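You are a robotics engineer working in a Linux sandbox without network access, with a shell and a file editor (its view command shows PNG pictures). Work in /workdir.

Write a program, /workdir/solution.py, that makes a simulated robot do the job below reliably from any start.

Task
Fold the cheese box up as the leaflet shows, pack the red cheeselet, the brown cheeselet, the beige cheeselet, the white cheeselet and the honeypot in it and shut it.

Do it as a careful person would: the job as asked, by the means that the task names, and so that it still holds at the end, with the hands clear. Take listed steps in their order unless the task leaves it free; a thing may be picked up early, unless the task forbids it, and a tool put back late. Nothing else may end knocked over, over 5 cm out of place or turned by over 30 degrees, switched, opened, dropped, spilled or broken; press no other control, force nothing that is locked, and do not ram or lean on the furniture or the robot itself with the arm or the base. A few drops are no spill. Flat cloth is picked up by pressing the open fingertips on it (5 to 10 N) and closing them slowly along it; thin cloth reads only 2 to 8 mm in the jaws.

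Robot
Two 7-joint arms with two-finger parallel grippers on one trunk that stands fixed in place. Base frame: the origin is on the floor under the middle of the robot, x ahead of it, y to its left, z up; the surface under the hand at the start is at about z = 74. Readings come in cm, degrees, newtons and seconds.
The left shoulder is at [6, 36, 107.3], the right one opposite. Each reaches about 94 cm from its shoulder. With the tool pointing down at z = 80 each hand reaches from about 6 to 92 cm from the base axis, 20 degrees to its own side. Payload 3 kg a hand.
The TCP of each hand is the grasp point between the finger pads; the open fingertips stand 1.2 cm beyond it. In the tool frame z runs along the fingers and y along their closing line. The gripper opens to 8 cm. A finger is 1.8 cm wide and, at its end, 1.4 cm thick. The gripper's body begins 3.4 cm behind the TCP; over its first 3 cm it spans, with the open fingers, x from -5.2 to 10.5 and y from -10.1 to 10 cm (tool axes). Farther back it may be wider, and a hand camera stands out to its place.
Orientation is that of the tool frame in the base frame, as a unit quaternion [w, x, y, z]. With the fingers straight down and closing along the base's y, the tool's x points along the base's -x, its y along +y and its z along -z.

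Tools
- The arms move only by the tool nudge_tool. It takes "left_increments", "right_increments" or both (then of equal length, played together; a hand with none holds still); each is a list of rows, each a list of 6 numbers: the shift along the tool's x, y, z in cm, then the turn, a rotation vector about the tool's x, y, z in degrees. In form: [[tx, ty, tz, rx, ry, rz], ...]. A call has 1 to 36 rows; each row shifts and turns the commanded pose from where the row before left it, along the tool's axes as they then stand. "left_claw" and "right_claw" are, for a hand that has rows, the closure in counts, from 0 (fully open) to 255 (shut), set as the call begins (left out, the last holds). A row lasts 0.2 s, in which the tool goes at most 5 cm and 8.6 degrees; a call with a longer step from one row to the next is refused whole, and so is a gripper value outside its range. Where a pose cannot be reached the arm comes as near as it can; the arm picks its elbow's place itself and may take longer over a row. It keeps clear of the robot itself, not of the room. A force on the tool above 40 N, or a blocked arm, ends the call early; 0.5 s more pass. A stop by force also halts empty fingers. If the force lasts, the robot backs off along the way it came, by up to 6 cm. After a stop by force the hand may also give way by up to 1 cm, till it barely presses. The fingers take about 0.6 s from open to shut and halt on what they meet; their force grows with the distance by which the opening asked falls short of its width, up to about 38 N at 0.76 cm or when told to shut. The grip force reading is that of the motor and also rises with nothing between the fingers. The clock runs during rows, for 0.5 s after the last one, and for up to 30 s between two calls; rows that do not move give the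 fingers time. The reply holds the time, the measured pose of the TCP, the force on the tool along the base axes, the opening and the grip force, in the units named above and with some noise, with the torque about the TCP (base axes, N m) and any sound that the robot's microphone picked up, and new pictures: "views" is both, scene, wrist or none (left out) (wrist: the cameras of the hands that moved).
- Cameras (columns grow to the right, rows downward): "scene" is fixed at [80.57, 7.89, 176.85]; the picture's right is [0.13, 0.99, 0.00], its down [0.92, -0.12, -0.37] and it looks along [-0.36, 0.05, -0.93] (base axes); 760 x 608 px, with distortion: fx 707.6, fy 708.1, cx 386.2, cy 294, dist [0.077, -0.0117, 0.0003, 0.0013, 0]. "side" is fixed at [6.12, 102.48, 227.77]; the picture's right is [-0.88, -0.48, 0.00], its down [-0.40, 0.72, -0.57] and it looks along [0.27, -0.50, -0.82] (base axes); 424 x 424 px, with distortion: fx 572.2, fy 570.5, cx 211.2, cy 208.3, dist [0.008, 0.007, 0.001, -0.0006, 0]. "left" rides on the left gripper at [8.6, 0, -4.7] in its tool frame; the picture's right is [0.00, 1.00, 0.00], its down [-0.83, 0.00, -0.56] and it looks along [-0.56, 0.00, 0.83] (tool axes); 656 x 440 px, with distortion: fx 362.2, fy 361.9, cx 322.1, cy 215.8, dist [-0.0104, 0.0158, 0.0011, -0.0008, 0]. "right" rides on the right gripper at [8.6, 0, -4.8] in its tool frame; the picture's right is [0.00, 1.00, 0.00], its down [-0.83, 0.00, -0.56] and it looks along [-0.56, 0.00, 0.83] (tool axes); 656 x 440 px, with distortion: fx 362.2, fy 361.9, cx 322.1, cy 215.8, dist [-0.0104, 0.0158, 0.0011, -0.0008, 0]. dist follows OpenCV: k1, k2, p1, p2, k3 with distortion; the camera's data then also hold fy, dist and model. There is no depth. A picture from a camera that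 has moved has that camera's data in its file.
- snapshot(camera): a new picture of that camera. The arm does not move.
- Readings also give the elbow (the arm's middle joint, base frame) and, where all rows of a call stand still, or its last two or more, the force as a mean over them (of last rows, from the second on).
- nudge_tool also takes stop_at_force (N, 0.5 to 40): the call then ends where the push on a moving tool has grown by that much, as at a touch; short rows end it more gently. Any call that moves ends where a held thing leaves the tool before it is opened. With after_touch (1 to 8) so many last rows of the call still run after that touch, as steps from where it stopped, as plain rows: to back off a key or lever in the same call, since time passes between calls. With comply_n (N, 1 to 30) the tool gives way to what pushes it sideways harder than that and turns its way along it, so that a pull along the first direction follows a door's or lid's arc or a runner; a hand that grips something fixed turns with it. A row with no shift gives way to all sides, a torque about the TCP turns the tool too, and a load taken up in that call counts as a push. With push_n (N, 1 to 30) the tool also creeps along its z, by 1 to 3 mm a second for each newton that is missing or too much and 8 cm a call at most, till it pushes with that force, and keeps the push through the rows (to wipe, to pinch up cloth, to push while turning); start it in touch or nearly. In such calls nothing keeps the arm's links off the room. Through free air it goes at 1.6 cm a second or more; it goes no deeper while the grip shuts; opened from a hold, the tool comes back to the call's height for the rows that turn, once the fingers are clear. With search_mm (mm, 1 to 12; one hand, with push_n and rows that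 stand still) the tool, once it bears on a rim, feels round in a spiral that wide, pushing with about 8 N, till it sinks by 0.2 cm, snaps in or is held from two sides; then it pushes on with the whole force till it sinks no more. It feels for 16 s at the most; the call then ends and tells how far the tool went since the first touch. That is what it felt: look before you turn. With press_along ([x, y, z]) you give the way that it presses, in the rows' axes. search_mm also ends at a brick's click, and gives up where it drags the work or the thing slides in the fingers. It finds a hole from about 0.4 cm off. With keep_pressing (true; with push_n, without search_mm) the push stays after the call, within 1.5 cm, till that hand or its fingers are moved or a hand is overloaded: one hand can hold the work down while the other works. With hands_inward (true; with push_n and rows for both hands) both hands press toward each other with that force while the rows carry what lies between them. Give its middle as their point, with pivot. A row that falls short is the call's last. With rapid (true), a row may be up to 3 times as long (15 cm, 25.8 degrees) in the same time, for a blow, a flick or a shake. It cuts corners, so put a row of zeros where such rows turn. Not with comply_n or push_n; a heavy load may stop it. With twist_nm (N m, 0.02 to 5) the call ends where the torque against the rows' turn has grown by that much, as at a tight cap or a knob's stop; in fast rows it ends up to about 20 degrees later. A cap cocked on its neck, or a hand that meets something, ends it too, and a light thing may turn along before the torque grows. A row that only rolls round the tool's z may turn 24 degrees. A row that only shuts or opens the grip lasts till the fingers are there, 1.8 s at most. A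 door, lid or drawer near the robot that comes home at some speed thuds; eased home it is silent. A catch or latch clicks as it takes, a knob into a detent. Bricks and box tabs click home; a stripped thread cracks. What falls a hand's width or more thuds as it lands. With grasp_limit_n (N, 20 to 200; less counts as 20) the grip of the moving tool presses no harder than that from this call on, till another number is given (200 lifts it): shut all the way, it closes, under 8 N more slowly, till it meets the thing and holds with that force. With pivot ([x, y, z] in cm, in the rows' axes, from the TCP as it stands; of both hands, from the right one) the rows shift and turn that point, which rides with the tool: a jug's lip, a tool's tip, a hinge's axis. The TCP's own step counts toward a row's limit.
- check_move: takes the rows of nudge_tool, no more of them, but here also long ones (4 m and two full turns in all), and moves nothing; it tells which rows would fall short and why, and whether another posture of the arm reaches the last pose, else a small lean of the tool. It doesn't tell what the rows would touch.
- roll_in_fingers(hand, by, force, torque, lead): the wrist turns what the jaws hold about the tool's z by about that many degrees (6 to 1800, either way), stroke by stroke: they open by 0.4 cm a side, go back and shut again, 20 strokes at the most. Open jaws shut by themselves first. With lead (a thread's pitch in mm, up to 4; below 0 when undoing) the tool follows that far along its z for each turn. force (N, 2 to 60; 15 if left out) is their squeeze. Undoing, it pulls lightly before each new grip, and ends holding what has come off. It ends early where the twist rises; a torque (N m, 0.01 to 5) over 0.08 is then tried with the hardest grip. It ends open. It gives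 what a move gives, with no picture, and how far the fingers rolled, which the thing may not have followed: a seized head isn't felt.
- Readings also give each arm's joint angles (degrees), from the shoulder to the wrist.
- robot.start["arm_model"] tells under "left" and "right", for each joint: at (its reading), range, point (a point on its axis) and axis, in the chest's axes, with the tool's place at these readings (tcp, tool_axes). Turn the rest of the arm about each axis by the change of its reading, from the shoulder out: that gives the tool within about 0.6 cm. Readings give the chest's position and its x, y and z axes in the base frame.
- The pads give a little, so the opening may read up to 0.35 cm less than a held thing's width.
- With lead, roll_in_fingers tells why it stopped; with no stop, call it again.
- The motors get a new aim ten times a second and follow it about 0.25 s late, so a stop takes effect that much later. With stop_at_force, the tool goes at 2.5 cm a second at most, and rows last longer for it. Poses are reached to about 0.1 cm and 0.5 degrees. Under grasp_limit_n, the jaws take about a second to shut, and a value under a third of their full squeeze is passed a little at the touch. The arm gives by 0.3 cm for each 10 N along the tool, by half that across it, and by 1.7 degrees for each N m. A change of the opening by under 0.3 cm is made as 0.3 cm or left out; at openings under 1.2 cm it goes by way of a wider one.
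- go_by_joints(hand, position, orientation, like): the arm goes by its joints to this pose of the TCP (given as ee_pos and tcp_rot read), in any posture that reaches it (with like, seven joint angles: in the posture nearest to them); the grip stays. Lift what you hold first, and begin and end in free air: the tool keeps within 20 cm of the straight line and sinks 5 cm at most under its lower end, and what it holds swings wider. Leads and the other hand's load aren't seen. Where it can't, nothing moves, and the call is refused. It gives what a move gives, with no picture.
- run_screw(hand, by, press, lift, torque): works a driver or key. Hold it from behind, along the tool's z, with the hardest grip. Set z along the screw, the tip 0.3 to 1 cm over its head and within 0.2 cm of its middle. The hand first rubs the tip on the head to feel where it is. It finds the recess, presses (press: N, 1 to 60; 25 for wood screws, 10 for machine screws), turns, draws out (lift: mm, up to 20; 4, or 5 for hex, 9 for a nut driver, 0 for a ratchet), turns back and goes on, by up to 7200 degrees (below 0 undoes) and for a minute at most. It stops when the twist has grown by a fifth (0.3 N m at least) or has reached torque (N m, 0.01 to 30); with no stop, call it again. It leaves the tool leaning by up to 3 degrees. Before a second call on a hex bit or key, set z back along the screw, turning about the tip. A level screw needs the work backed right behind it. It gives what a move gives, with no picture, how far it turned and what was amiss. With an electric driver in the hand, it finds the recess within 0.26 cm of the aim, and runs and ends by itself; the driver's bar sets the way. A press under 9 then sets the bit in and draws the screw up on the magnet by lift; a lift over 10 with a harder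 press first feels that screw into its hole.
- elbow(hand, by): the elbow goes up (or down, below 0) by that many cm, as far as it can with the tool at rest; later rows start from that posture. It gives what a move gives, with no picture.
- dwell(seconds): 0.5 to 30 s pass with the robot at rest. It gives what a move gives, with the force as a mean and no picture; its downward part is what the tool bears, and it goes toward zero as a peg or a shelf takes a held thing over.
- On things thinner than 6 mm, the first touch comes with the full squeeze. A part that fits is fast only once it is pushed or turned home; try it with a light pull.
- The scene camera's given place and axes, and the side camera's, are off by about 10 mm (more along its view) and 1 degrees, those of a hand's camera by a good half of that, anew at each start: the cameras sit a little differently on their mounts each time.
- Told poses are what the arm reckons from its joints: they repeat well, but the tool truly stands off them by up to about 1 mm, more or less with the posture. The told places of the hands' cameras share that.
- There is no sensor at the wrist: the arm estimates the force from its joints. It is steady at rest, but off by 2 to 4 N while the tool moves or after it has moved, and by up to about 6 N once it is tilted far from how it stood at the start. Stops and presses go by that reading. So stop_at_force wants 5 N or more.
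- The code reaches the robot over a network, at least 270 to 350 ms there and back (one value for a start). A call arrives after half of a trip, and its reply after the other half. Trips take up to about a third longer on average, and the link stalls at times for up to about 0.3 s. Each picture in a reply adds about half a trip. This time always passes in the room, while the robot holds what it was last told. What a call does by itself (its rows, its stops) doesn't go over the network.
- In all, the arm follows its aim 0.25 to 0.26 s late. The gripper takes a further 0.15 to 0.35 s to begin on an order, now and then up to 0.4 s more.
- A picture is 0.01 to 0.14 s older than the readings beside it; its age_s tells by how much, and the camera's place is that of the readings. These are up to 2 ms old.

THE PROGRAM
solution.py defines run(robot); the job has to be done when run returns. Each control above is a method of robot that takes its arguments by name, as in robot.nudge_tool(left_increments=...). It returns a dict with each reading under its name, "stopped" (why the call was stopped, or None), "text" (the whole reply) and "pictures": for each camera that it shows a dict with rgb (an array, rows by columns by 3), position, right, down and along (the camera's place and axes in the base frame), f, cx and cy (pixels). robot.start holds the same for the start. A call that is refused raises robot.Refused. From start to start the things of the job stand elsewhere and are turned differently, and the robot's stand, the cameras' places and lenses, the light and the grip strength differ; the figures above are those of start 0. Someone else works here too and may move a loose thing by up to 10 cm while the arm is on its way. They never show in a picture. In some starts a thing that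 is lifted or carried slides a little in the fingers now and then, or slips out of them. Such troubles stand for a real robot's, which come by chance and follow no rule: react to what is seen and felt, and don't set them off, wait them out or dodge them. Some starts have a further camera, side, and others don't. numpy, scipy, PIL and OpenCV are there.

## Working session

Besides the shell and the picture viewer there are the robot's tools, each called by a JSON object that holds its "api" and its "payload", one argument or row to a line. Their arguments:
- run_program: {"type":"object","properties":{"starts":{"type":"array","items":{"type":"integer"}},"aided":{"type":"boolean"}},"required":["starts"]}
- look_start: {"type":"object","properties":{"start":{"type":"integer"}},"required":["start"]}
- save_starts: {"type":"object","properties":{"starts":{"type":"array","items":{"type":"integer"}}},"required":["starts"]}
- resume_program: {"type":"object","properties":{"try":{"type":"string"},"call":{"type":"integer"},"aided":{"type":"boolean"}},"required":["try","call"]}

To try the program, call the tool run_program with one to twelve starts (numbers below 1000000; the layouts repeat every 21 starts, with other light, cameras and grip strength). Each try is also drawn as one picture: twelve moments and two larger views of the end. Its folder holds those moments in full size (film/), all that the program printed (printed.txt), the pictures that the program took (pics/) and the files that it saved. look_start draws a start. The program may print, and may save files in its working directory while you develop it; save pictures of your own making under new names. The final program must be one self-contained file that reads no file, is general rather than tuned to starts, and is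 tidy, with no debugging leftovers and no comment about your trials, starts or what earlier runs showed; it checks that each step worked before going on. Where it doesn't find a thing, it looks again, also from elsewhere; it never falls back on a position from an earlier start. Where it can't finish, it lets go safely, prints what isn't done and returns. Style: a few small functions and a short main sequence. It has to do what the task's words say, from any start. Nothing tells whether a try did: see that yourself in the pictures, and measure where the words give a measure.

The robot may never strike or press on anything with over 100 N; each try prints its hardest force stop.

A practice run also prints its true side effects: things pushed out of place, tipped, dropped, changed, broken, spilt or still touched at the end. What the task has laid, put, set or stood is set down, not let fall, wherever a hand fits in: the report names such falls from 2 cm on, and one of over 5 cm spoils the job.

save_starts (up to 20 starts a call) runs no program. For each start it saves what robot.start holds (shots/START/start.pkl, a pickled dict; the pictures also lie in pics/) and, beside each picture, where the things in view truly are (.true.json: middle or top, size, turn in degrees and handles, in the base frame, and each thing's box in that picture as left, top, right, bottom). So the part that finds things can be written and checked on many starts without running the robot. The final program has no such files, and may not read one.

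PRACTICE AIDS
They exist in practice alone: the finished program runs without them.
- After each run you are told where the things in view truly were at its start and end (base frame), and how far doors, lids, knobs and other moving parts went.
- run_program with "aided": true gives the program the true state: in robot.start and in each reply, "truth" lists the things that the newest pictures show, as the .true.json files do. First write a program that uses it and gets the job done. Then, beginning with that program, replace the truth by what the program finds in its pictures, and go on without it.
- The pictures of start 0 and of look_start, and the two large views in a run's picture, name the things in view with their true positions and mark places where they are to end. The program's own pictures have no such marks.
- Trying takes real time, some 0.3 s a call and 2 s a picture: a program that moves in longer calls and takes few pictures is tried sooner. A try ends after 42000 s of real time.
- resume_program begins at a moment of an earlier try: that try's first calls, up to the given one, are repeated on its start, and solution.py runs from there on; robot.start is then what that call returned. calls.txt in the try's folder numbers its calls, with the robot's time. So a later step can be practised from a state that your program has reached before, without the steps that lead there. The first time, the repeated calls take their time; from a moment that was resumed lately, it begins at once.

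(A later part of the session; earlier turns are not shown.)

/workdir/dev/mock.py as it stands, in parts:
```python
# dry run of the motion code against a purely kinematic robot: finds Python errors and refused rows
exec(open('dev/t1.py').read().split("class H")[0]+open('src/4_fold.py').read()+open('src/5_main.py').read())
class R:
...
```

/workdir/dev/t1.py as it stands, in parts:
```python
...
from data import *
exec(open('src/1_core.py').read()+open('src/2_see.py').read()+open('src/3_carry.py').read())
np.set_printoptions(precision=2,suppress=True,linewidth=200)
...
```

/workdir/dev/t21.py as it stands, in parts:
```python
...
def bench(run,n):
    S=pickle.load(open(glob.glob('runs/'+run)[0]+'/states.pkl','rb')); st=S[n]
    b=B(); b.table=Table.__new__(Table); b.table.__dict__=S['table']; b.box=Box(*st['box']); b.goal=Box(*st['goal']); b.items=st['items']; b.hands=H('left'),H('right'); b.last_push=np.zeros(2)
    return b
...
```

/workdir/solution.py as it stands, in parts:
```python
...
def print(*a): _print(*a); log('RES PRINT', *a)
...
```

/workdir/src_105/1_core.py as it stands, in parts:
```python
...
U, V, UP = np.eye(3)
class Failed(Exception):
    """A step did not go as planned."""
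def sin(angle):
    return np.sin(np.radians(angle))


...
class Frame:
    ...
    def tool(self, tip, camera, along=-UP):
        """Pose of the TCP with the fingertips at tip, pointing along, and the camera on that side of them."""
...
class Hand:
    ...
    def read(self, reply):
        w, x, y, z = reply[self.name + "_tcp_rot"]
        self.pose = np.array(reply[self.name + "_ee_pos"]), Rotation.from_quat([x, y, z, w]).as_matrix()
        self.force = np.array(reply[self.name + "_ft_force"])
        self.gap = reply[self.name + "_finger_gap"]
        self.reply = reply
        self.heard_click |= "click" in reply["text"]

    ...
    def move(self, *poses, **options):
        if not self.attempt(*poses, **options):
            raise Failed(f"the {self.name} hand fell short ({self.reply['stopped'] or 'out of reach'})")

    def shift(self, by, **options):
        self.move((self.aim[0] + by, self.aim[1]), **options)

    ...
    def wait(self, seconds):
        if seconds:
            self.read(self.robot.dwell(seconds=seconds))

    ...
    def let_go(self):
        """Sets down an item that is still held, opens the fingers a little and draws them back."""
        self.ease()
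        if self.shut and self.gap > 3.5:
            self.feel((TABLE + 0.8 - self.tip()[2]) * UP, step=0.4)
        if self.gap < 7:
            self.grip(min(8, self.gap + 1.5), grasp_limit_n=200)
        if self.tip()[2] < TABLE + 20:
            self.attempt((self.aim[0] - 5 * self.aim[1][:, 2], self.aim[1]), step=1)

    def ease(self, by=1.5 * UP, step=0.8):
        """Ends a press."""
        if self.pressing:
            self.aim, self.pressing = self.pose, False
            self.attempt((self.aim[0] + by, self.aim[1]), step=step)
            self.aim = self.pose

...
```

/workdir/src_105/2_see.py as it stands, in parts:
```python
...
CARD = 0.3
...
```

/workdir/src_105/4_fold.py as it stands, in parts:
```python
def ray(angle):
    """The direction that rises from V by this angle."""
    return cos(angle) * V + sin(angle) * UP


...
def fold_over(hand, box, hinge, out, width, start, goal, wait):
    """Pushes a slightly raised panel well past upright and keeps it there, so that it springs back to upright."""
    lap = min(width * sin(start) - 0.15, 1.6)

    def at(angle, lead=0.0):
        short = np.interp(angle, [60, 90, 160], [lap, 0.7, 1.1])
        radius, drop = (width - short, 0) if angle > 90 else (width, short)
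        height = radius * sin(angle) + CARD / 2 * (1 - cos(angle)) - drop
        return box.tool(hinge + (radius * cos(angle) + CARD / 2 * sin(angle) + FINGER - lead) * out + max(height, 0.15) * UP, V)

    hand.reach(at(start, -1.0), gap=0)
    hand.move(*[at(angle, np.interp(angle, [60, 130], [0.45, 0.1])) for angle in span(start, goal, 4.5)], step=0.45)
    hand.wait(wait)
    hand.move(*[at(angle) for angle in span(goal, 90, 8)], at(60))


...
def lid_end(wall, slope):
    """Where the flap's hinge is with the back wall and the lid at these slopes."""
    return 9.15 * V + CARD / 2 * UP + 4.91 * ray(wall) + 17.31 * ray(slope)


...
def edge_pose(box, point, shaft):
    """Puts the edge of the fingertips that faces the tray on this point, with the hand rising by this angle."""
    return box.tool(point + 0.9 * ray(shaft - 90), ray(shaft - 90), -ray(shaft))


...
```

```bash
cd /workdir && python3 - <<'E'
p='src/1_core.py'; s=open(p).read()
s=s.replace('''        self.ease()
        if self.shut and self.gap > 3.5:
''','''        self.ease()
        self.wait(1)        # fingers that have lost their item take a moment to shut
        if self.shut and self.gap > 3.5:
''')
open(p,'w').write(s)
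p='src/4_fold.py'; s=open(p).read()
s=s.replace('lap = min(width * sin(start) - 0.15, 1.6)','lap = min(width * sin(start) - 0.3, 1.6)').replace('max(height, 0.15) * UP','max(height, 0.3) * UP')
open(p,'w').write(s)
E
cat > dev/x_stop.py <<'E'
def fold_tray(bench): raise Failed('test ends')
E
dev/build aid 104_start114 130 dev/x_stop.py; sed -n 128,132p runs/104_start114/calls.txt | cut -c1-150
```

```text
128 288.1 s nudge_tool
129 288.4 s snapshot
130 289.0 s snapshot
131 294.3 s snapshot
132 294.9 s snapshot
```

{"api": "resume_program", "payload": {
  "try": "104_start114",
  "call": 130,
  "aided": true
}}

```text
start 114: the program ran to its end; ended at 386 s after 38 calls; force stops 0; side effects: none; picture: runs/106_start114/film.png
truly, at the start (base frame, cm): cheese box middle [69.8, 7.5, 74.1], turned 177.0 degrees; red cheeselet middle [64.4, 46.1, 75.2], turned 86.0 degrees; cheese box inside top [69.8, 7.4, 74.3], turned 177.0 degrees; brown cheeselet middle [42.3, 34.5, 75.2], turned 144.0 degrees; beige cheeselet middle [39.8, 22.3, 75.2], turned 50.0 degrees; white cheeselet middle [43.8, -35.2, 75.2], turned -174.0 degrees; honeypot middle [59.9, -29.4, 75.5], turned 56.0 degrees; cheese box right front ear middle [59.4, 19.9, 74.1], turned to -0.0 degrees (shut 90.0, open 0.0); cheese box right lid wing middle [58.4, -14.9, 74.1], turned to 0.0 degrees (shut 90.0, open 0.0); cheese box lid middle [68.5, -15.2, 74.1], turned to 0.0 degrees (shut 90.0, open 0.0); cheese box lid flap middle [67.9, -25.8, 74.1], turned to 0.0 degrees (shut 90.0, open 0.0); cheese box right back ear middle [58.1, -3.4, 74.1], turned to 0.0 degrees (shut 90.0, open 0.0); cheese box inner wall middle [70.7, 24.7, 74.1], turned to 0.0 degrees (shut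 90.0, open 0.0); cheese box back wall middle [69.1, -4.1, 74.1], turned to -0.0 degrees (shut 90.0, open 0.0); cheese box wall top middle [70.6, 21.9, 74.1], turned to -0.0 degrees (shut 90.0, open 0.0); cheese box left lid wing middle [78.6, -16.1, 74.1], turned to 0.0 degrees (shut 90.0, open 0.0)
truly, at the end (base frame, cm): cheese box middle [51.9, 4.8, 74.2], turned 180.0 degrees; red cheeselet middle [64.4, 46.1, 75.2], turned 86.0 degrees; cheese box inside top [51.9, 4.6, 74.3], turned 180.0 degrees; brown cheeselet middle [44.0, 42.0, 75.2], turned 148.0 degrees; beige cheeselet middle [52.0, 37.0, 75.2], turned 50.0 degrees; white cheeselet middle [44.0, -40.9, 75.2], turned -174.0 degrees; honeypot middle [60.2, -41.2, 75.5], turned 55.0 degrees; cheese box lid flap middle [51.8, -28.6, 74.2], turned to 0.0 degrees (shut 90.0, open 0.0); cheese box inner wall middle [52.0, 22.0, 74.2], turned to 0.0 degrees (shut 90.0, open 0.0); cheese box wall top middle [52.0, 19.2, 74.2], turned to 0.0 degrees (shut 90.0, open 0.0); cheese box lid middle [51.9, -17.9, 74.2], turned to 0.0 degrees (shut 90.0, open 0.0); cheese box front wall middle [52.0, 16.4, 74.2], turned to 0.0 degrees (shut 90.0, open 0.0); cheese box left lid wing middle [62.0, -18.3, 74.2], turned to -0.0 degrees (shut 90.0, open 0.0); cheese box right lid wing middle [41.7, -18.2, 74.2], turned to 0.0 degrees (shut 90.0, open 0.0); cheese box left front ear middle [63.1, 16.5, 74.2], turned to 0.0 degrees (shut 90.0, open 0.0); cheese box right front ear middle [40.9, 16.6, 74.2], turned to 0.0 degrees (shut 90.0, open 0.0)
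truly, parts that move: cheese box right front ear turns from 90 (shut) to 0 (open) degrees: -0 at the start, -0 to -0 on the way, 0 at the end; cheese box right lid wing turns from 90 (shut) to 0 (open) degrees: 0 at the start, 0 to 0 on the way, 0 at the end; cheese box lid turns from 90 (shut) to 0 (open) degrees: 0 at the start, 0 to 0 on the way, 0 at the end; cheese box lid flap turns from 90 (shut) to 0 (open) degrees: 0 at the start, 0 to 0 on the way, 0 at the end; cheese box right back ear turns from 90 (shut) to 0 (open) degrees: 0 at the start, 0 to 0 on the way, 0 at the end; cheese box inner wall turns from 90 (shut) to 0 (open) degrees: 0 at the start, 0 to 0 on the way, 0 at the end; cheese box back wall turns from 90 (shut) to 0 (open) degrees: -0 at the start, -0 to -0 on the way, -0 at the end; cheese box wall top turns from 90 (shut) to 0 (open) degrees: -0 at the start, -0 to -0 on the way, 0 at the end
Stopped: test ends. Not done: fold the tray, fold the lid, pack the box, shut the box.
```

```bash
cd /workdir && grep -B1 "RES > shut_lid" runs/105_start143/log.txt | cut -c1-100; cat > dev/x_tuck.py <<'E'
_tuck = tuck_flap
COUNT = [0]
def tuck_flap(bench):
    COUNT[0] += 1
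    if COUNT[0] > 1: return _tuck(bench)
    box, front, rear = bench.box, bench.front, bench.rear
    pads = lambda point: box.tool(point + 2.5 * ray(20), -U, -ray(110))
    def on_flap(slope, flap):
        return lid_end(86, slope) + 2.5 * ray(slope + flap) + CARD / 2 * ray(slope + flap - 90)
    start = on_flap(163, 47) - 0.2 * V
    front.move(pads(start - 11 * V + 4 * UP), gap=5)
    front.move(pads(start + 2.5 * UP), pads(start), step=0.5)
    rear.shift(box.axes @ (4 * V + 1.5 * UP), step=1)
    rear.move(edge_pose(box, 12 * V + 10 * UP, 80), edge_pose(box, 11.5 * V + 3.5 * UP, 90))
    rear.move(edge_pose(box, 9.6 * V + 3.5 * UP, 90), step=0.4)
    front.move(*[pads(on_flap(*angles)) for angles in ((163, 70), (162, 90), (162, 106))], step=0.18)
    raise Failed('sabotage')
def fold_lid(bench): pass
def fill(bench): pass
E
n=$(grep -B1 "RES > shut_lid" runs/105_start143/log.txt | head -1 | sed -E 's/.*#([0-9]+) .*/\1/'); echo $n; dev/build aid 105_start143 $n dev/x_tuck.py
```

```text
RES look #736 t1946 [ 51.8   3.7 178.6] err [-0.1 -0.2  0.6]  IN=92(-3) 
RES > shut_lid
736
```

{"api": "resume_program", "payload": {
  "try": "105_start143",
  "call": 736,
  "aided": true
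}}

```text
start 143: the program ran to its end; ended at 2095 s after 61 calls; force stops 0; side effects: none; picture: runs/107_start143/film.png
truly, at the start (base frame, cm): cheese box middle [66.1, 8.7, 74.1], turned 164.0 degrees; red cheeselet middle [69.1, 39.4, 75.2], turned 130.0 degrees; cheese box inside top [66.1, 8.6, 74.3], turned 164.0 degrees; brown cheeselet middle [39.3, 17.0, 75.2], turned 43.0 degrees; beige cheeselet middle [52.5, 44.9, 75.2], turned 40.0 degrees; white cheeselet middle [55.8, -32.1, 75.2], turned -60.0 degrees; honeypot middle [89.9, -31.0, 75.5], turned 77.0 degrees; cheese box lid middle [60.0, -13.2, 74.1], turned to 0.0 degrees (shut 90.0, open 0.0); cheese box lid flap middle [57.1, -23.4, 74.1], turned to 0.0 degrees (shut 90.0, open 0.0); cheese box left lid wing middle [69.7, -16.2, 74.1], turned to 0.0 degrees (shut 90.0, open 0.0); cheese box right lid wing middle [50.2, -10.8, 74.1], turned to 0.0 degrees (shut 90.0, open 0.0); cheese box back wall middle [63.0, -2.5, 74.1], turned to -0.0 degrees (shut 90.0, open 0.0); cheese box right front ear middle [58.6, 23.0, 74.1], turned to -0.0 degrees (shut 90.0, open 0.0); cheese box left back ear middle [73.7, -5.4, 74.1], turned to 0.0 degrees (shut 90.0, open 0.0); cheese box right back ear middle [52.3, 0.6, 74.1], turned to 0.0 degrees (shut 90.0, open 0.0); cheese box right side middle [55.4, 11.7, 74.1], turned to 0.0 degrees (shut 90.0, open 0.0)
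truly, at the end (base frame, cm): cheese box middle [51.8, 2.9, 74.1], turned 179.0 degrees; red cheeselet middle [56.0, 6.7, 75.5], turned 83.0 degrees; cheese box inside top [51.8, 2.7, 74.3], turned 179.0 degrees; brown cheeselet middle [47.9, 6.9, 75.5], turned 87.0 degrees; beige cheeselet middle [55.4, -1.1, 75.5], turned 84.0 degrees; white cheeselet middle [47.8, -0.9, 75.5], turned -107.0 degrees; honeypot middle [51.8, 2.6, 75.8], turned 100.0 degrees; cheese box wall top middle [52.0, 11.7, 79.1], turned to 88.4 degrees (shut 90.0, open 0.0); cheese box front wall middle [52.0, 12.1, 76.6], turned to 89.4 degrees (shut 90.0, open 0.0); cheese box inner wall middle [52.0, 11.3, 76.7], turned to 90.7 degrees (shut 90.0, open 0.0); cheese box right front ear middle [46.3, 11.8, 76.5], turned to 89.6 degrees (shut 90.0, open 0.0); cheese box left front ear middle [57.7, 11.6, 76.6], turned to 89.6 degrees (shut 90.0, open 0.0); cheese box lid flap middle [52.0, 10.9, 76.4], turned to 85.1 degrees (shut 90.0, open 0.0); cheese box back wall middle [51.6, -6.4, 76.6], turned to 87.6 degrees (shut 90.0, open 0.0); cheese box left back ear middle [57.5, -6.1, 76.6], turned to 89.5 degrees (shut 90.0, open 0.0); cheese box right back ear middle [45.8, -5.9, 76.5], turned to 89.5 degrees (shut 90.0, open 0.0)
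truly, parts that move: cheese box lid turns from 90 (shut) to 0 (open) degrees: 0 at the start, -2.7 to 94.6 on the way, 94.6 at the end; cheese box lid flap turns from 90 (shut) to 0 (open) degrees: 0 at the start, 0 to 100.9 on the way, 85.1 at the end; cheese box left lid wing turns from 90 (shut) to 0 (open) degrees: 0 at the start, -0.1 to 159.2 on the way, 93 at the end; cheese box right lid wing turns from 90 (shut) to 0 (open) degrees: 0 at the start, -0.2 to 158.6 on the way, 92.8 at the end; cheese box back wall turns from 90 (shut) to 0 (open) degrees: -0 at the start, -3.5 to 90.6 on the way, 87.6 at the end; cheese box right front ear turns from 90 (shut) to 0 (open) degrees: -0 at the start, -21.2 to 161.5 on the way, 89.6 at the end; cheese box left back ear turns from 90 (shut) to 0 (open) degrees: 0 at the start, -26.3 to 163.6 on the way, 89.5 at the end; cheese box right back ear turns from 90 (shut) to 0 (open) degrees: 0 at the start, -21.5 to 165.1 on the way, 89.5 at the end
To tuck the flap in: sabotage.
The box is folded, packed and shut.
```

```bash
cd /workdir && cp -r src src_107 2>/dev/null; dev/build && wc -l solution.py && grep -nE "open\(|pickle|truth|RESUME|log\(|TODO|debug|start [0-9]|run [0-9]|trial" solution.py; grep -n "print(" solution.py; grep -n "#" solution.py | cut -c1-170; python3 -m pyflakes solution.py 2>&1 | head; awk 'length>135' solution.py | wc -l; md5sum solution.py
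```

```text
1340 solution.py
331:        colour = np.log(rgb / rgb[..., 1:2])
332:        colour[..., 1] = np.log(rgb[..., 1])
1242:            print(f"To {what}: {trouble}.")
1337:            print(f"Stopped: {trouble}. Not done: {', '.join(list(steps)[done:])}.")
1340:    print("The box is folded, packed and shut.")
15:TIP = 1.25          # from the TCP to the fingertips
16:FINGER = 1.38       # thickness of a fingertip
166:        self.wait(1)        # fingers that have lost their item take a moment to shut
220:# The blank: each panel's parent and its corners (u, v) while flat. The first two corners are its hinge.
473:# Each item's radius and height, and the colours of two rings round its label, taken relative to the label's.
510:    scores["white cheeselet"] **= 2     # it has to match well, since a corner of paper resembles it
665:GRASP = 1.0         # height of the fingertips above an item's foot
666:LIFT = 7.0          # how far it is lifted to clear the walls
668:MIDDLE = np.array([0, 7.0, 0])      # the flat blank's centre of friction, and its friction's mean radius
671:# Where a fingertip can push the flat blank, each with the way out of its rim there.
676:# Points on the gripper's body and on its open fingertips, in the tool frame.
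python3.13: No module named pyflakes
0
ff1a264c97339e35083f48af9eb4d4af  solution.py
```

```bash
cd /workdir && python3 - <<'E'
import ast,re
s=open('solution.py').read(); t=ast.parse(s)
names=[n.name for n in ast.walk(t) if isinstance(n,(ast.FunctionDef,ast.ClassDef))]+[x.id for n in t.body if isinstance(n,ast.Assign) for x in ast.walk(n.targets[0]) if isinstance(x,ast.Name)]
print('unused:',[n for n in names if len(re.findall(r'\b%s\b'%n,s))<2])
print(sorted([(n.end_lineno-n.lineno+1,n.name) for n in ast.walk(t) if isinstance(n,ast.FunctionDef)])[-6:])
E
sed -n '/^def ensure/,$p' solution.py; ls runs | sed 's/.*start//' | sort -nu | tr '\n' ' '
```

```text
unused: ['run']
[(19, 'lower_lid'), (19, 'pack'), (20, 'lift_edge'), (20, 'tuck_flap'), (21, 'plan_push'), (22, 'fit')]
def ensure(bench, what, done, action, *arguments, hinges=(), tries=3):
    """Takes a step till a look shows that it has worked. It is to bring the hinges to the given angles."""
    for _ in range(tries):
        if done():
            return
        try:
            action(bench, *arguments)
        except (Failed, bench.robot.Refused) as trouble:
            print(f"To {what}: {trouble}.")
            bench.let_go()
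        bench.go_home()
        bench.look(dict(hinges))
    if not done():
        raise Failed(f"could not {what}")


def crease(bench, hinge, least, action, *arguments, **others):
    """Folds a panel till it stays at that angle at least. Other hinges that move meanwhile come with their likely angles."""
    ensure(bench, f"fold the panel {hinge}", lambda: bench.box.angle[hinge] >= least, action, *arguments,
           hinges={hinge: least + 5, **others})


def slide(bench, x):
    place = bench.goal.changed((x - bench.goal.x, 0, 0))
    ensure(bench, "slide the tray", lambda: misplacement(bench.box, place) < 2, slide_tray, place)


def push_into_place(bench):
    """Sets aside an item that is in the blank's way, or else gives the blank one push, or drags it if no push helps."""
    push, way = plan_push(bench), bench.goal.point(MIDDLE) - bench.box.point(MIDDLE)
    path = push[-1] if push else [bench.box.changed(share * way) for share in span(0, 1, 0.2)]
    for name, place in bench.items.items():
        if in_the_way(bench, place[None], path)[0]:
            return set_aside(bench, name, path)
    if push:
        push_blank(bench, *push)
    else:
        drag_blank(bench, way)


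def lay_out(bench):
    choose_place(bench)
    ensure(bench, "push the blank to its place", lambda: misplacement(bench.box, bench.goal) < 1.4, push_into_place, tries=25)
    for name in ITEMS:
        ensure(bench, f"set the {name} aside", lambda: not in_the_way(bench, bench.items[name][None])[0], set_aside, name, tries=6)


def fold_tray(bench):
    for side in (-1, 1):
        crease(bench, ("side", side), 11, start_side, side)
    for side in (1, -1):
        crease(bench, ("side", side), 45, raise_side, side, 125, 0)
        crease(bench, ("side", side), 83, raise_side, side, 160, 15)
    for side in (1, -1):
        crease(bench, ("ear", side, 1), 25, pinch_ear, side)
        crease(bench, ("ear", side, -1), 72, turn_ear, side, -1)
    crease(bench, "front", 13, start_front)
    bench.front.heard_click = False
    ensure(bench, "roll the front wall over till it clicks", lambda: bench.front.heard_click, roll_front, hinges=ROLLED)
    bench.box = bench.box.changed(angle=ROLLED)
    for side in (-1, 1):
        crease(bench, ("ear", side, 1), 88, turn_ear, side, 1)


def fold_lid(bench):
    """The wings' creases are broken in beforehand. For the near wing the box has to be well away from the shoulders.

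    The back wall gets its full crease only after the wings, as the box would stay rocked over with it.
    """
    place = {1: bench.goal.x, -1: max(bench.goal.x, 56)}
    for side in (1, -1):
        slide(bench, place[side])
        crease(bench, ("wing", side), 12, start_wing, side)
    crease(bench, "back", 18, raise_back, 0)
    for side in (-1, 1):
        slide(bench, place[side])
        crease(bench, ("wing", side), 45, raise_wing, side, 125, 0, back=22)
        crease(bench, ("wing", side), 85, raise_wing, side, 165, 5, back=22)
    crease(bench, "back", 29, raise_back, 20)
    slide(bench, bench.goal.x)
    crease(bench, "flap", 36, bend_flap)
    press_wall(bench)
    bench.go_home()


def fill(bench):
    for name in ITEMS:
        ensure(bench, f"pack the {name}", lambda: packed(bench, name), pack, name, tries=8)


def shut(bench):
    ensure(bench, "tuck the flap in", lambda: bench.box.slope() > 171, shut_lid, hinges=SHUT)
    ensure(bench, "press the lid home", lambda: bench.box.slope() > 178, press_lid, hinges=SHUT)


def run(robot):
    bench = Bench(robot)
    steps = {"find the things": Bench.survey, "lay out the blank": lay_out, "fold the tray": fold_tray,
             "fold the lid": fold_lid, "pack the box": fill, "shut the box": shut}
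    for done, step in enumerate(steps.values()):
        try:
            step(bench)
        except (Failed, robot.Refused) as trouble:
            print(f"Stopped: {trouble}. Not done: {', '.join(list(steps)[done:])}.")
            bench.let_go()
            return
    print("The box is folded, packed and shut.")
0 1 2 3 4 5 6 7 8 9 10 11 12 13 14 15 16 17 18 19 22 23 29 33 36 37 39 43 44 48 49 50 51 52 53 55 56 60 61 63 64 65 66 67 68 69 70 71 72 73 74 75 76 77 78 79 80 81 82 84 85 86 87 89 91 93 97 99 100 105 106 107 108 109 110 111 112 113 114 115 116 117 122 126 128 129 130 132 134 135 137 138 143 
```

{"api": "run_program", "payload": {
  "starts": [20,210,211,215,217,220,223,224,225,226,228,229]
}}

```text
start 20: the program ran to its end; ended at 2033 s after 760 calls; force stops 0; side effects: none; picture: runs/108_start20/film.png
truly, at the start (base frame, cm): cheese box middle [65.2, 7.1, 74.1], turned 140.0 degrees; red cheeselet middle [74.3, 36.3, 75.2], turned -126.0 degrees; cheese box inside top [65.1, 7.0, 74.3], turned 140.0 degrees; brown cheeselet middle [88.8, 35.0, 75.2], turned 123.0 degrees; beige cheeselet middle [62.7, 48.0, 75.2], turned 82.0 degrees; white cheeselet middle [77.2, -26.6, 75.2], turned -137.0 degrees; honeypot middle [68.9, -21.7, 75.5], turned -4.0 degrees; cheese box left lid wing middle [58.0, -17.0, 74.1], turned to 0.0 degrees (shut 90.0, open 0.0); cheese box left back ear middle [66.2, -8.9, 74.1], turned to 0.0 degrees (shut 90.0, open 0.0); cheese box lid middle [50.5, -10.2, 74.1], turned to 0.0 degrees (shut 90.0, open 0.0); cheese box back wall middle [57.7, -1.8, 74.1], turned to -0.0 degrees (shut 90.0, open 0.0); cheese box lid flap middle [43.6, -18.3, 74.1], turned to 0.0 degrees (shut 90.0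, open 0.0); cheese box right front ear middle [64.3, 23.2, 74.1], turned to -0.0 degrees (shut 90.0, open 0.0); cheese box right side middle [56.7, 14.3, 74.1], turned to 0.0 degrees (shut 90.0, open 0.0); cheese box left side middle [73.7, -0.1, 74.1], turned to 0.0 degrees (shut 90.0, open 0.0); cheese box right lid wing middle [42.6, -3.9, 74.1], turned to 0.0 degrees (shut 90.0, open 0.0)
truly, at the end (base frame, cm): cheese box middle [53.3, 3.3, 74.1], turned 178.0 degrees; red cheeselet middle [57.3, 7.3, 75.5], turned -174.0 degrees; cheese box inside top [53.3, 3.2, 74.3], turned 178.0 degrees; brown cheeselet middle [49.6, 7.5, 75.5], turned 165.0 degrees; beige cheeselet middle [56.9, -0.8, 75.5], turned 125.0 degrees; white cheeselet middle [49.2, -0.5, 75.5], turned -125.0 degrees; honeypot middle [53.1, 3.1, 75.8], turned -8.0 degrees; cheese box wall top middle [53.7, 12.2, 79.1], turned to 88.9 degrees (shut 90.0, open 0.0); cheese box front wall middle [53.7, 12.5, 76.6], turned to 89.4 degrees (shut 90.0, open 0.0); cheese box inner wall middle [53.7, 11.8, 76.6], turned to 90.2 degrees (shut 90.0, open 0.0); cheese box right front ear middle [48.0, 12.4, 76.6], turned to 89.6 degrees (shut 90.0, open 0.0); cheese box lid flap middle [53.7, 11.3, 76.4], turned to 85.1 degrees (shut 90.0, open 0.0); cheese box left front ear middle [59.4, 11.9, 76.6], turned to 89.6 degrees (shut 90.0, open 0.0); cheese box back wall middle [53.0, -5.9, 76.6], turned to 87.6 degrees (shut 90.0, open 0.0); cheese box left back ear middle [58.9, -5.7, 76.6], turned to 89.5 degrees (shut 90.0, open 0.0); cheese box right back ear middle [47.1, -5.3, 76.6], turned to 89.5 degrees (shut 90.0, open 0.0)
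truly, parts that move: cheese box left lid wing turns from 90 (shut) to 0 (open) degrees: 0 at the start, -0.1 to 154.3 on the way, 90.2 at the end; cheese box left back ear turns from 90 (shut) to 0 (open) degrees: 0 at the start, -27.8 to 163.9 on the way, 89.5 at the end; cheese box lid turns from 90 (shut) to 0 (open) degrees: 0 at the start, -2.3 to 94.6 on the way, 94.6 at the end; cheese box back wall turns from 90 (shut) to 0 (open) degrees: -0 at the start, -5.2 to 90.7 on the way, 87.6 at the end; cheese box lid flap turns from 90 (shut) to 0 (open) degrees: 0 at the start, 0 to 97.3 on the way, 85.1 at the end; cheese box right front ear turns from 90 (shut) to 0 (open) degrees: -0 at the start, -27.8 to 165.2 on the way, 89.6 at the end; cheese box right side turns from 90 (shut) to 0 (open) degrees: 0 at the start, 0 to 147.9 on the way, 89.6 at the end; cheese box left side turns from 90 (shut) to 0 (open) degrees: 0 at the start, 0 to 147.9 on the way, 89.6 at the end
The box is folded, packed and shut.

start 210: the program ran to its end; ended at 2112 s after 829 calls; force stops 1, the hardest at 40 N; side effects: none; picture: runs/108_start210/film.png
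truly, at the start (base frame, cm): cheese box middle [51.2, 13.1, 74.1], turned 37.0 degrees; red cheeselet middle [65.5, 31.3, 75.2], turned 130.0 degrees; cheese box inside top [51.1, 13.2, 74.3], turned 37.0 degrees; brown cheeselet middle [47.5, 51.7, 75.2], turned -116.0 degrees; beige cheeselet middle [68.5, 39.9, 75.2], turned 14.0 degrees; white cheeselet middle [49.5, -19.8, 75.2], turned 89.0 degrees; honeypot middle [64.0, -20.4, 75.5], turned 170.0 degrees; cheese box left front ear middle [49.3, -3.0, 74.1], turned to -0.0 degrees (shut 90.0, open 0.0); cheese box left side middle [42.3, 6.4, 74.1], turned to 0.0 degrees (shut 90.0, open 0.0); cheese box right lid wing middle [45.5, 37.6, 74.1], turned to 0.0 degrees (shut 90.0, open 0.0); cheese box front wall middle [58.2, 3.8, 74.1], turned to -0.0 degrees (shut 90.0, open 0.0); cheese box right back ear middle [53.1, 29.0, 74.1], turned to 0.0 degrees (shut 90.0, open 0.0); cheese box lid middle [37.6, 31.3, 74.1], turned to 0.0 degrees (shut 90.0, open 0.0); cheese box wall top middle [59.8, 1.5, 74.1], turned to -0.0 degrees (shut 90.0, open 0.0); cheese box lid flap middle [31.2, 39.8, 74.1], turned to 0.0 degrees (shut 90.0, open 0.0); cheese box inner wall middle [61.5, -0.7, 74.1], turned to 0.0 degrees (shut 90.0, open 0.0)
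truly, at the end (base frame, cm): cheese box middle [47.1, -3.9, 74.1], turned 3.0 degrees; red cheeselet middle [51.0, -7.8, 75.5], turned -119.0 degrees; cheese box inside top [47.1, -3.7, 74.3], turned 3.0 degrees; brown cheeselet middle [43.2, -8.1, 75.5], turned -158.0 degrees; beige cheeselet middle [50.7, -0.1, 75.5], turned -28.0 degrees; white cheeselet middle [43.2, -0.2, 75.5], turned 136.0 degrees; honeypot middle [47.0, -4.3, 75.8], turned -127.0 degrees; cheese box wall top middle [47.5, -12.7, 79.1], turned to 87.9 degrees (shut 90.0, open 0.0); cheese box front wall middle [47.5, -13.1, 76.6], turned to 89.4 degrees (shut 90.0, open 0.0); cheese box inner wall middle [47.5, -12.4, 76.7], turned to 91.2 degrees (shut 90.0, open 0.0); cheese box left front ear middle [41.8, -13.0, 76.6], turned to 89.6 degrees (shut 90.0, open 0.0); cheese box lid flap middle [47.5, -11.9, 76.4], turned to 85.1 degrees (shut 90.0, open 0.0); cheese box right front ear middle [53.2, -12.4, 76.6], turned to 89.6 degrees (shut 90.0, open 0.0); cheese box back wall middle [46.6, 5.4, 76.6], turned to 87.6 degrees (shut 90.0, open 0.0); cheese box lid middle [47.0, -3.2, 78.7], turned to 94.6 degrees (shut 90.0, open 0.0); cheese box right back ear middle [52.5, 5.2, 76.6], turned to 89.5 degrees (shut 90.0, open 0.0)
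truly, parts that move: cheese box left front ear turns from 90 (shut) to 0 (open) degrees: -0 at the start, -30.2 to 164.5 on the way, 89.6 at the end; cheese box left side turns from 90 (shut) to 0 (open) degrees: 0 at the start, 0 to 148.7 on the way, 89.2 at the end; cheese box right lid wing turns from 90 (shut) to 0 (open) degrees: 0 at the start, -0.1 to 159.7 on the way, 93.1 at the end; cheese box front wall turns from 90 (shut) to 0 (open) degrees: -0 at the start, -0.4 to 91 on the way, 89.4 at the end; cheese box right back ear turns from 90 (shut) to 0 (open) degrees: 0 at the start, -27.8 to 163.2 on the way, 89.5 at the end; cheese box lid turns from 90 (shut) to 0 (open) degrees: 0 at the start, -2.5 to 94.6 on the way, 94.6 at the end; cheese box wall top turns from 90 (shut) to 0 (open) degrees: -0 at the start, -0.1 to 98.6 on the way, 87.9 at the end; cheese box lid flap turns from 90 (shut) to 0 (open) degrees: 0 at the start, 0 to 100.2 on the way, 85.1 at the end
To pack the red cheeselet: the fingers missed the red cheeselet.
To pack the red cheeselet: the red cheeselet is no longer where it was.
The box is folded, packed and shut.

start 211: the program ran to its end; ended at 2288 s after 881 calls; force stops 0; side effects: none; picture: runs/108_start211/film.png
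truly, at the start (base frame, cm): cheese box middle [73.4, 0.7, 74.1], turned 169.0 degrees; red cheeselet middle [57.3, 19.3, 75.2], turned -98.0 degrees; cheese box inside top [73.4, 0.5, 74.3], turned 169.0 degrees; brown cheeselet middle [94.0, 27.3, 75.2], turned 25.0 degrees; beige cheeselet middle [68.1, 36.6, 75.2], turned -119.0 degrees; white cheeselet middle [47.9, -11.2, 75.2], turned -56.0 degrees; honeypot middle [49.9, -37.5, 75.5], turned 26.0 degrees; cheese box right lid wing middle [59.1, -20.0, 74.1], turned to 0.0 degrees (shut 90.0, open 0.0); cheese box right back ear middle [60.3, -8.5, 74.1], turned to 0.0 degrees (shut 90.0, open 0.0); cheese box lid middle [69.0, -21.6, 74.1], turned to 0.0 degrees (shut 90.0, open 0.0); cheese box back wall middle [71.2, -10.7, 74.1], turned to -0.0 degrees (shut 90.0, open 0.0); cheese box lid flap middle [67.0, -32.0, 74.1], turned to 0.0 degrees (shut 90.0, open 0.0); cheese box right side middle [62.5, 2.8, 74.1], turned to 0.0 degrees (shut 90.0, open 0.0); cheese box left lid wing middle [78.9, -23.9, 74.1], turned to 0.0 degrees (shut 90.0, open 0.0); cheese box left back ear middle [82.1, -12.8, 74.1], turned to 0.0 degrees (shut 90.0, open 0.0); cheese box right front ear middle [64.8, 14.4, 74.1], turned to -0.0 degrees (shut 90.0, open 0.0)
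truly, at the end (base frame, cm): cheese box middle [52.9, 3.7, 74.1], turned 180.0 degrees; red cheeselet middle [56.9, 7.7, 75.5], turned -143.0 degrees; cheese box inside top [52.9, 3.5, 74.3], turned 180.0 degrees; brown cheeselet middle [49.1, 7.7, 75.5], turned 68.0 degrees; beige cheeselet middle [56.8, -0.3, 75.5], turned -74.0 degrees; white cheeselet middle [49.5, -0.2, 75.5], turned -101.0 degrees; honeypot middle [53.2, 3.5, 75.8], turned -5.0 degrees; cheese box wall top middle [53.0, 12.5, 79.1], turned to 87.2 degrees (shut 90.0, open 0.0); cheese box front wall middle [53.0, 12.8, 76.6], turned to 89.4 degrees (shut 90.0, open 0.0); cheese box inner wall middle [53.0, 12.1, 76.7], turned to 91.9 degrees (shut 90.0, open 0.0); cheese box right front ear middle [47.2, 12.5, 76.6], turned to 89.6 degrees (shut 90.0, open 0.0); cheese box left front ear middle [58.7, 12.5, 76.6], turned to 89.6 degrees (shut 90.0, open 0.0); cheese box lid flap middle [53.0, 11.7, 76.4], turned to 85.1 degrees (shut 90.0, open 0.0); cheese box back wall middle [52.8, -5.6, 76.6], turned to 87.6 degrees (shut 90.0, open 0.0); cheese box lid middle [52.9, 3.0, 78.7], turned to 94.6 degrees (shut 90.0, open 0.0); cheese box left back ear middle [58.8, -5.2, 76.6], turned to 89.5 degrees (shut 90.0, open 0.0)
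truly, parts that move: cheese box right lid wing turns from 90 (shut) to 0 (open) degrees: 0 at the start, -0.1 to 158.8 on the way, 92.7 at the end; cheese box right back ear turns from 90 (shut) to 0 (open) degrees: 0 at the start, -20 to 164.7 on the way, 89.5 at the end; cheese box lid turns from 90 (shut) to 0 (open) degrees: 0 at the start, -2.5 to 94.6 on the way, 94.6 at the end; cheese box back wall turns from 90 (shut) to 0 (open) degrees: -0 at the start, -4.3 to 90.6 on the way, 87.6 at the end; cheese box lid flap turns from 90 (shut) to 0 (open) degrees: 0 at the start, 0 to 93.3 on the way, 85.1 at the end; cheese box right side turns from 90 (shut) to 0 (open) degrees: 0 at the start, 0 to 144.7 on the way, 89.6 at the end; cheese box left lid wing turns from 90 (shut) to 0 (open) degrees: 0 at the start, -0.3 to 157 on the way, 91.6 at the end; cheese box left back ear turns from 90 (shut) to 0 (open) degrees: 0 at the start, -24 to 162.2 on the way, 89.5 at the end
The box is folded, packed and shut.

start 215: the program ran to its end; ended at 2202 s after 834 calls; force stops 0; side effects: none; picture: runs/108_start215/film.png
truly, at the start (base frame, cm): cheese box middle [63.0, -3.7, 74.1], turned -179.0 degrees; red cheeselet middle [56.8, 29.2, 75.2], turned -138.0 degrees; cheese box inside top [63.0, -3.8, 74.3], turned -179.0 degrees; brown cheeselet middle [33.9, 11.8, 75.2], turned 2.0 degrees; beige cheeselet middle [65.9, 27.2, 75.2], turned -57.0 degrees; white cheeselet middle [49.4, -39.4, 75.2], turned -7.0 degrees; honeypot middle [36.3, -44.1, 75.5], turned 122.0 degrees; cheese box right lid wing middle [53.4, -26.9, 74.1], turned to 0.0 degrees (shut 90.0, open 0.0); cheese box lid middle [63.5, -26.4, 74.1],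 turned to 0.0 degrees (shut 90.0, open 0.0); cheese box right back ear middle [52.2, -15.5, 74.1], turned to 0.0 degrees (shut 90.0, open 0.0); cheese box back wall middle [63.3, -15.3, 74.1], turned to -0.0 degrees (shut 90.0, open 0.0); cheese box lid flap middle [63.7, -37.0, 74.1], turned to 0.0 degrees (shut 90.0, open 0.0); cheese box left lid wing middle [73.6, -26.5, 74.1], turned to 0.0 degrees (shut 90.0, open 0.0); cheese box right front ear middle [51.7, 7.9, 74.1], turned to -0.0 degrees (shut 90.0, open 0.0); cheese box left back ear middle [74.4, -15.0, 74.1], turned to 0.0 degrees (shut 90.0, open 0.0); cheese box inner wall middle [62.7, 13.5, 74.1], turned to 0.0 degrees (shut 90.0, open 0.0)
truly, at the end (base frame, cm): cheese box middle [52.2, 3.7, 74.1], turned 179.0 degrees; red cheeselet middle [56.0, 7.5, 75.5], turned 177.0 degrees; cheese box inside top [52.2, 3.5, 74.3], turned 179.0 degrees; brown cheeselet middle [48.6, 7.7, 75.5], turned 87.0 degrees; beige cheeselet middle [56.0, -0.2, 75.5], turned -13.0 degrees; white cheeselet middle [48.1, -0.3, 75.5], turned -54.0 degrees; honeypot middle [51.9, 3.7, 75.8], turned 123.0 degrees; cheese box wall top middle [52.5, 12.5, 79.1], turned to 89.2 degrees (shut 90.0, open 0.0); cheese box front wall middle [52.5, 12.8, 76.6], turned to 89.5 degrees (shut 90.0, open 0.0); cheese box inner wall middle [52.4, 12.2, 76.6], turned to 90.8 degrees (shut 90.0, open 0.0); cheese box right front ear middle [46.7, 12.6, 76.6], turned to 89.6 degrees (shut 90.0, open 0.0); cheese box left front ear middle [58.2, 12.4, 76.6], turned to 89.6 degrees (shut 90.0, open 0.0); cheese box lid flap middle [52.4, 11.7, 76.4], turned to 84.1 degrees (shut 90.0, open 0.0); cheese box back wall middle [52.0,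 -5.6, 76.6], turned to 87.6 degrees (shut 90.0, open 0.0); cheese box lid middle [52.2, 3.0, 78.7], turned to 94.6 degrees (shut 90.0, open 0.0); cheese box left back ear middle [57.9, -5.3, 76.6], turned to 89.5 degrees (shut 90.0, open 0.0)
truly, parts that move: cheese box right lid wing turns from 90 (shut) to 0 (open) degrees: 0 at the start, -0.1 to 159.1 on the way, 93 at the end; cheese box lid turns from 90 (shut) to 0 (open) degrees: 0 at the start, -2.4 to 94.6 on the way, 94.6 at the end; cheese box right back ear turns from 90 (shut) to 0 (open) degrees: 0 at the start, -38.8 to 167.4 on the way, 89.4 at the end; cheese box back wall turns from 90 (shut) to 0 (open) degrees: -0 at the start, -4.6 to 90.7 on the way, 87.6 at the end; cheese box lid flap turns from 90 (shut) to 0 (open) degrees: 0 at the start, 0 to 98.1 on the way, 84.1 at the end; cheese box left lid wing turns from 90 (shut) to 0 (open) degrees: 0 at the start, 0 to 159.4 on the way, 93.2 at the end; cheese box right front ear turns from 90 (shut) to 0 (open) degrees: -0 at the start, -38.3 to 165.4 on the way, 89.6 at the end; cheese box left back ear turns from 90 (shut) to 0 (open) degrees: 0 at the start, -26.4 to 164.6 on the way, 89.5 at the end
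To push the blank to its place: the left hand fell short (stopped in row 6 (left hand): the held thing left the tool; the commanded pose is now the measured one).
The box is folded, packed and shut.

start 217: the program ran to its end; ended at 2155 s after 817 calls; force stops 0; side effects: none; picture: runs/108_start217/film.png
truly, at the start (base frame, cm): cheese box middle [61.2, 8.2, 74.1], turned -165.0 degrees; red cheeselet middle [42.5, -0.3, 75.2], turned -17.0 degrees; cheese box inside top [61.2, 8.1, 74.3], turned -165.0 degrees; brown cheeselet middle [90.2, 23.3, 75.2], turned -26.0 degrees; beige cheeselet middle [51.7, 33.2, 75.2], turned -36.0 degrees; white cheeselet middle [70.3, -33.7, 75.2], turned 69.0 degrees; honeypot middle [60.3, -35.2, 75.5], turned -33.0 degrees; cheese box wall top middle [57.5, 22.2, 74.1], turned to -0.0 degrees (shut 90.0, open 0.0); cheese box front wall middle [58.2, 19.5, 74.1], turned to -0.0 degrees (shut 90.0, open 0.0); cheese box inner wall middle [56.8, 24.8, 74.1], turned to 0.0 degrees (shut 90.0, open 0.0); cheese box right front ear middle [47.5, 16.8, 74.1], turned to -0.0 degrees (shut 90.0, open 0.0); cheese box right lid wing middle [57.3, -16.6, 74.1], turned to 0.0 degrees (shut 90.0, open 0.0); cheese box lid flap middle [69.7, -24.0, 74.1], turned to 0.0 degrees (shut 90.0, open 0.0); cheese box lid middle [67.0, -13.7, 74.1], turned to 0.0 degrees (shut 90.0, open 0.0); cheese box left front ear middle [68.9, 22.4, 74.1], turned to -0.0 degrees (shut 90.0, open 0.0); cheese box right side middle [50.4, 5.4, 74.1], turned to 0.0 degrees (shut 90.0, open 0.0)
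truly, at the end (base frame, cm): cheese box middle [52.2, 3.3, 74.1], turned 179.0 degrees; red cheeselet middle [56.3, 7.1, 75.5], turned -62.0 degrees; cheese box inside top [52.1, 3.1, 74.3], turned 179.0 degrees; brown cheeselet middle [48.4, 7.3, 75.5], turned 17.0 degrees; beige cheeselet middle [56.1, -0.8, 75.5], turned 8.0 degrees; white cheeselet middle [48.6, -0.5, 75.5], turned 23.0 degrees; honeypot middle [52.1, 3.0, 75.8], turned -35.0 degrees; cheese box wall top middle [52.3, 12.1, 79.1], turned to 88.8 degrees (shut 90.0, open 0.0); cheese box front wall middle [52.3, 12.4, 76.6], turned to 89.4 degrees (shut 90.0, open 0.0); cheese box inner wall middle [52.3, 11.7, 76.7], turned to 90.4 degrees (shut 90.0, open 0.0); cheese box right front ear middle [46.6, 12.2, 76.6], turned to 89.6 degrees (shut 90.0, open 0.0); cheese box lid flap middle [52.3, 11.3, 76.4], turned to 85.1 degrees (shut 90.0, open 0.0); cheese box back wall middle [52.0, -6.0, 76.6], turned to 87.6 degrees (shut 90.0, open 0.0); cheese box left back ear middle [57.9, -5.7, 76.6], turned to 89.5 degrees (shut 90.0, open 0.0); cheese box right back ear middle [46.1, -5.5, 76.6], turned to 89.4 degrees (shut 90.0, open 0.0); cheese box lid middle [52.1, 2.5, 78.7], turned to 94.6 degrees (shut 90.0, open 0.0)
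truly, parts that move: cheese box wall top turns from 90 (shut) to 0 (open) degrees: -0 at the start, -0.1 to 98.5 on the way, 88.8 at the end; cheese box front wall turns from 90 (shut) to 0 (open) degrees: -0 at the start, -1.5 to 90.8 on the way, 89.4 at the end; cheese box inner wall turns from 90 (shut) to 0 (open) degrees: 0 at the start, 0 to 108.8 on the way, 90.4 at the end; cheese box right front ear turns from 90 (shut) to 0 (open) degrees: -0 at the start, -35.8 to 165.2 on the way, 89.6 at the end; cheese box right lid wing turns from 90 (shut) to 0 (open) degrees: 0 at the start, -0.1 to 158.7 on the way, 92.6 at the end; cheese box lid flap turns from 90 (shut) to 0 (open) degrees: 0 at the start, 0 to 97.8 on the way, 85.1 at the end; cheese box lid turns from 90 (shut) to 0 (open) degrees: 0 at the start, -2.3 to 94.6 on the way, 94.6 at the end; cheese box left front ear turns from 90 (shut) to 0 (open) degrees: -0 at the start, -27.8 to 159.5 on the way, 89.6 at the end
The box is folded, packed and shut.

start 220: the program ran to its end; ended at 2089 s after 795 calls; force stops 1, the hardest at 40 N; side effects: none; picture: runs/108_start220/film.png
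truly, at the start (base frame, cm): cheese box middle [57.8, 5.3, 74.1], turned 133.0 degrees; red cheeselet middle [69.1, 46.4, 75.2], turned 49.0 degrees; cheese box inside top [57.7, 5.1, 74.3], turned 133.0 degrees; brown cheeselet middle [56.3, 41.8, 75.2], turned -52.0 degrees; beige cheeselet middle [70.2, 31.1, 75.2], turned -110.0 degrees; white cheeselet middle [69.7, -37.6, 75.2], turned -136.0 degrees; honeypot middle [62.2, -24.9, 75.5], turned -13.0 degrees; cheese box right front ear middle [58.7, 21.4, 74.1], turned to -0.0 degrees (shut 90.0, open 0.0); cheese box right side middle [50.2, 13.3, 74.1], turned to 0.0 degrees (shut 90.0, open 0.0); cheese box left side middle [65.4, -2.8, 74.1], turned to 0.0 degrees (shut 90.0, open 0.0); cheese box left back ear middle [57.0, -10.8, 74.1], turned to 0.0 degrees (shut 90.0, open 0.0); cheese box left front ear middle [74.0, 5.3, 74.1], turned to -0.0 degrees (shut 90.0, open 0.0); cheese box right back ear middle [41.8, 5.4, 74.1], turned to 0.0 degrees (shut 90.0, open 0.0); cheese box back wall middle [49.4, -2.7, 74.1], turned to -0.0 degrees (shut 90.0, open 0.0); cheese box left lid wing middle [48.0, -17.9, 74.1], turned to 0.0 degrees (shut 90.0, open 0.0); cheese box front wall middle [66.2, 13.2, 74.1], turned to -0.0 degrees (shut 90.0, open 0.0)
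truly, at the end (base frame, cm): cheese box middle [52.0, 3.0, 74.1], turned 179.0 degrees; red cheeselet middle [56.2, 6.8, 75.5], turned 33.0 degrees; cheese box inside top [52.0, 2.8, 74.3], turned 179.0 degrees; brown cheeselet middle [48.1, 7.1, 75.5], turned -9.0 degrees; beige cheeselet middle [55.3, -1.0, 75.5], turned -67.0 degrees; white cheeselet middle [48.5, -0.8, 75.5], turned 117.0 degrees; honeypot middle [52.2, 2.8, 75.8], turned -14.0 degrees; cheese box wall top middle [52.2, 11.8, 79.0], turned to 90.9 degrees (shut 90.0, open 0.0); cheese box front wall middle [52.3, 12.2, 76.6], turned to 89.4 degrees (shut 90.0, open 0.0); cheese box inner wall middle [52.2, 11.5, 76.6], turned to 88.3 degrees (shut 90.0, open 0.0); cheese box right front ear middle [46.5, 12.0, 76.6], turned to 89.6 degrees (shut 90.0, open 0.0); cheese box left front ear middle [58.0, 11.7, 76.6], turned to 89.6 degrees (shut 90.0, open 0.0); cheese box lid flap middle [52.2, 11.0, 76.4], turned to 85.1 degrees (shut 90.0, open 0.0); cheese box back wall middle [51.8, -6.3, 76.6], turned to 87.6 degrees (shut 90.0, open 0.0); cheese box left back ear middle [57.7, -6.0, 76.6], turned to 89.5 degrees (shut 90.0, open 0.0); cheese box right back ear middle [45.9, -5.7, 76.6], turned to 89.5 degrees (shut 90.0, open 0.0)
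truly, parts that move: cheese box right front ear turns from 90 (shut) to 0 (open) degrees: -0 at the start, -31.3 to 162 on the way, 89.6 at the end; cheese box right side turns from 90 (shut) to 0 (open) degrees: 0 at the start, 0 to 149 on the way, 89.6 at the end; cheese box left side turns from 90 (shut) to 0 (open) degrees: 0 at the start, 0 to 146.8 on the way, 89.6 at the end; cheese box left back ear turns from 90 (shut) to 0 (open) degrees: 0 at the start, -25.6 to 162 on the way, 89.5 at the end; cheese box left front ear turns from 90 (shut) to 0 (open) degrees: -0 at the start, -25.2 to 159.8 on the way, 89.6 at the end; cheese box right back ear turns from 90 (shut) to 0 (open) degrees: 0 at the start, -31.9 to 163.9 on the way, 89.5 at the end; cheese box back wall turns from 90 (shut) to 0 (open) degrees: -0 at the start, -3.3 to 90.6 on the way, 87.6 at the end; cheese box left lid wing turns from 90 (shut) to 0 (open) degrees: 0 at the start, -0.4 to 158.4 on the way, 92.5 at the end
To fold the panel ('side', 1): the fingers did not meet the card's edge.
The box is folded, packed and shut.

start 223: the program ran to its end; ended at 2212 s after 842 calls; force stops 1, the hardest at 40 N; side effects: none; picture: runs/108_start223/film.png
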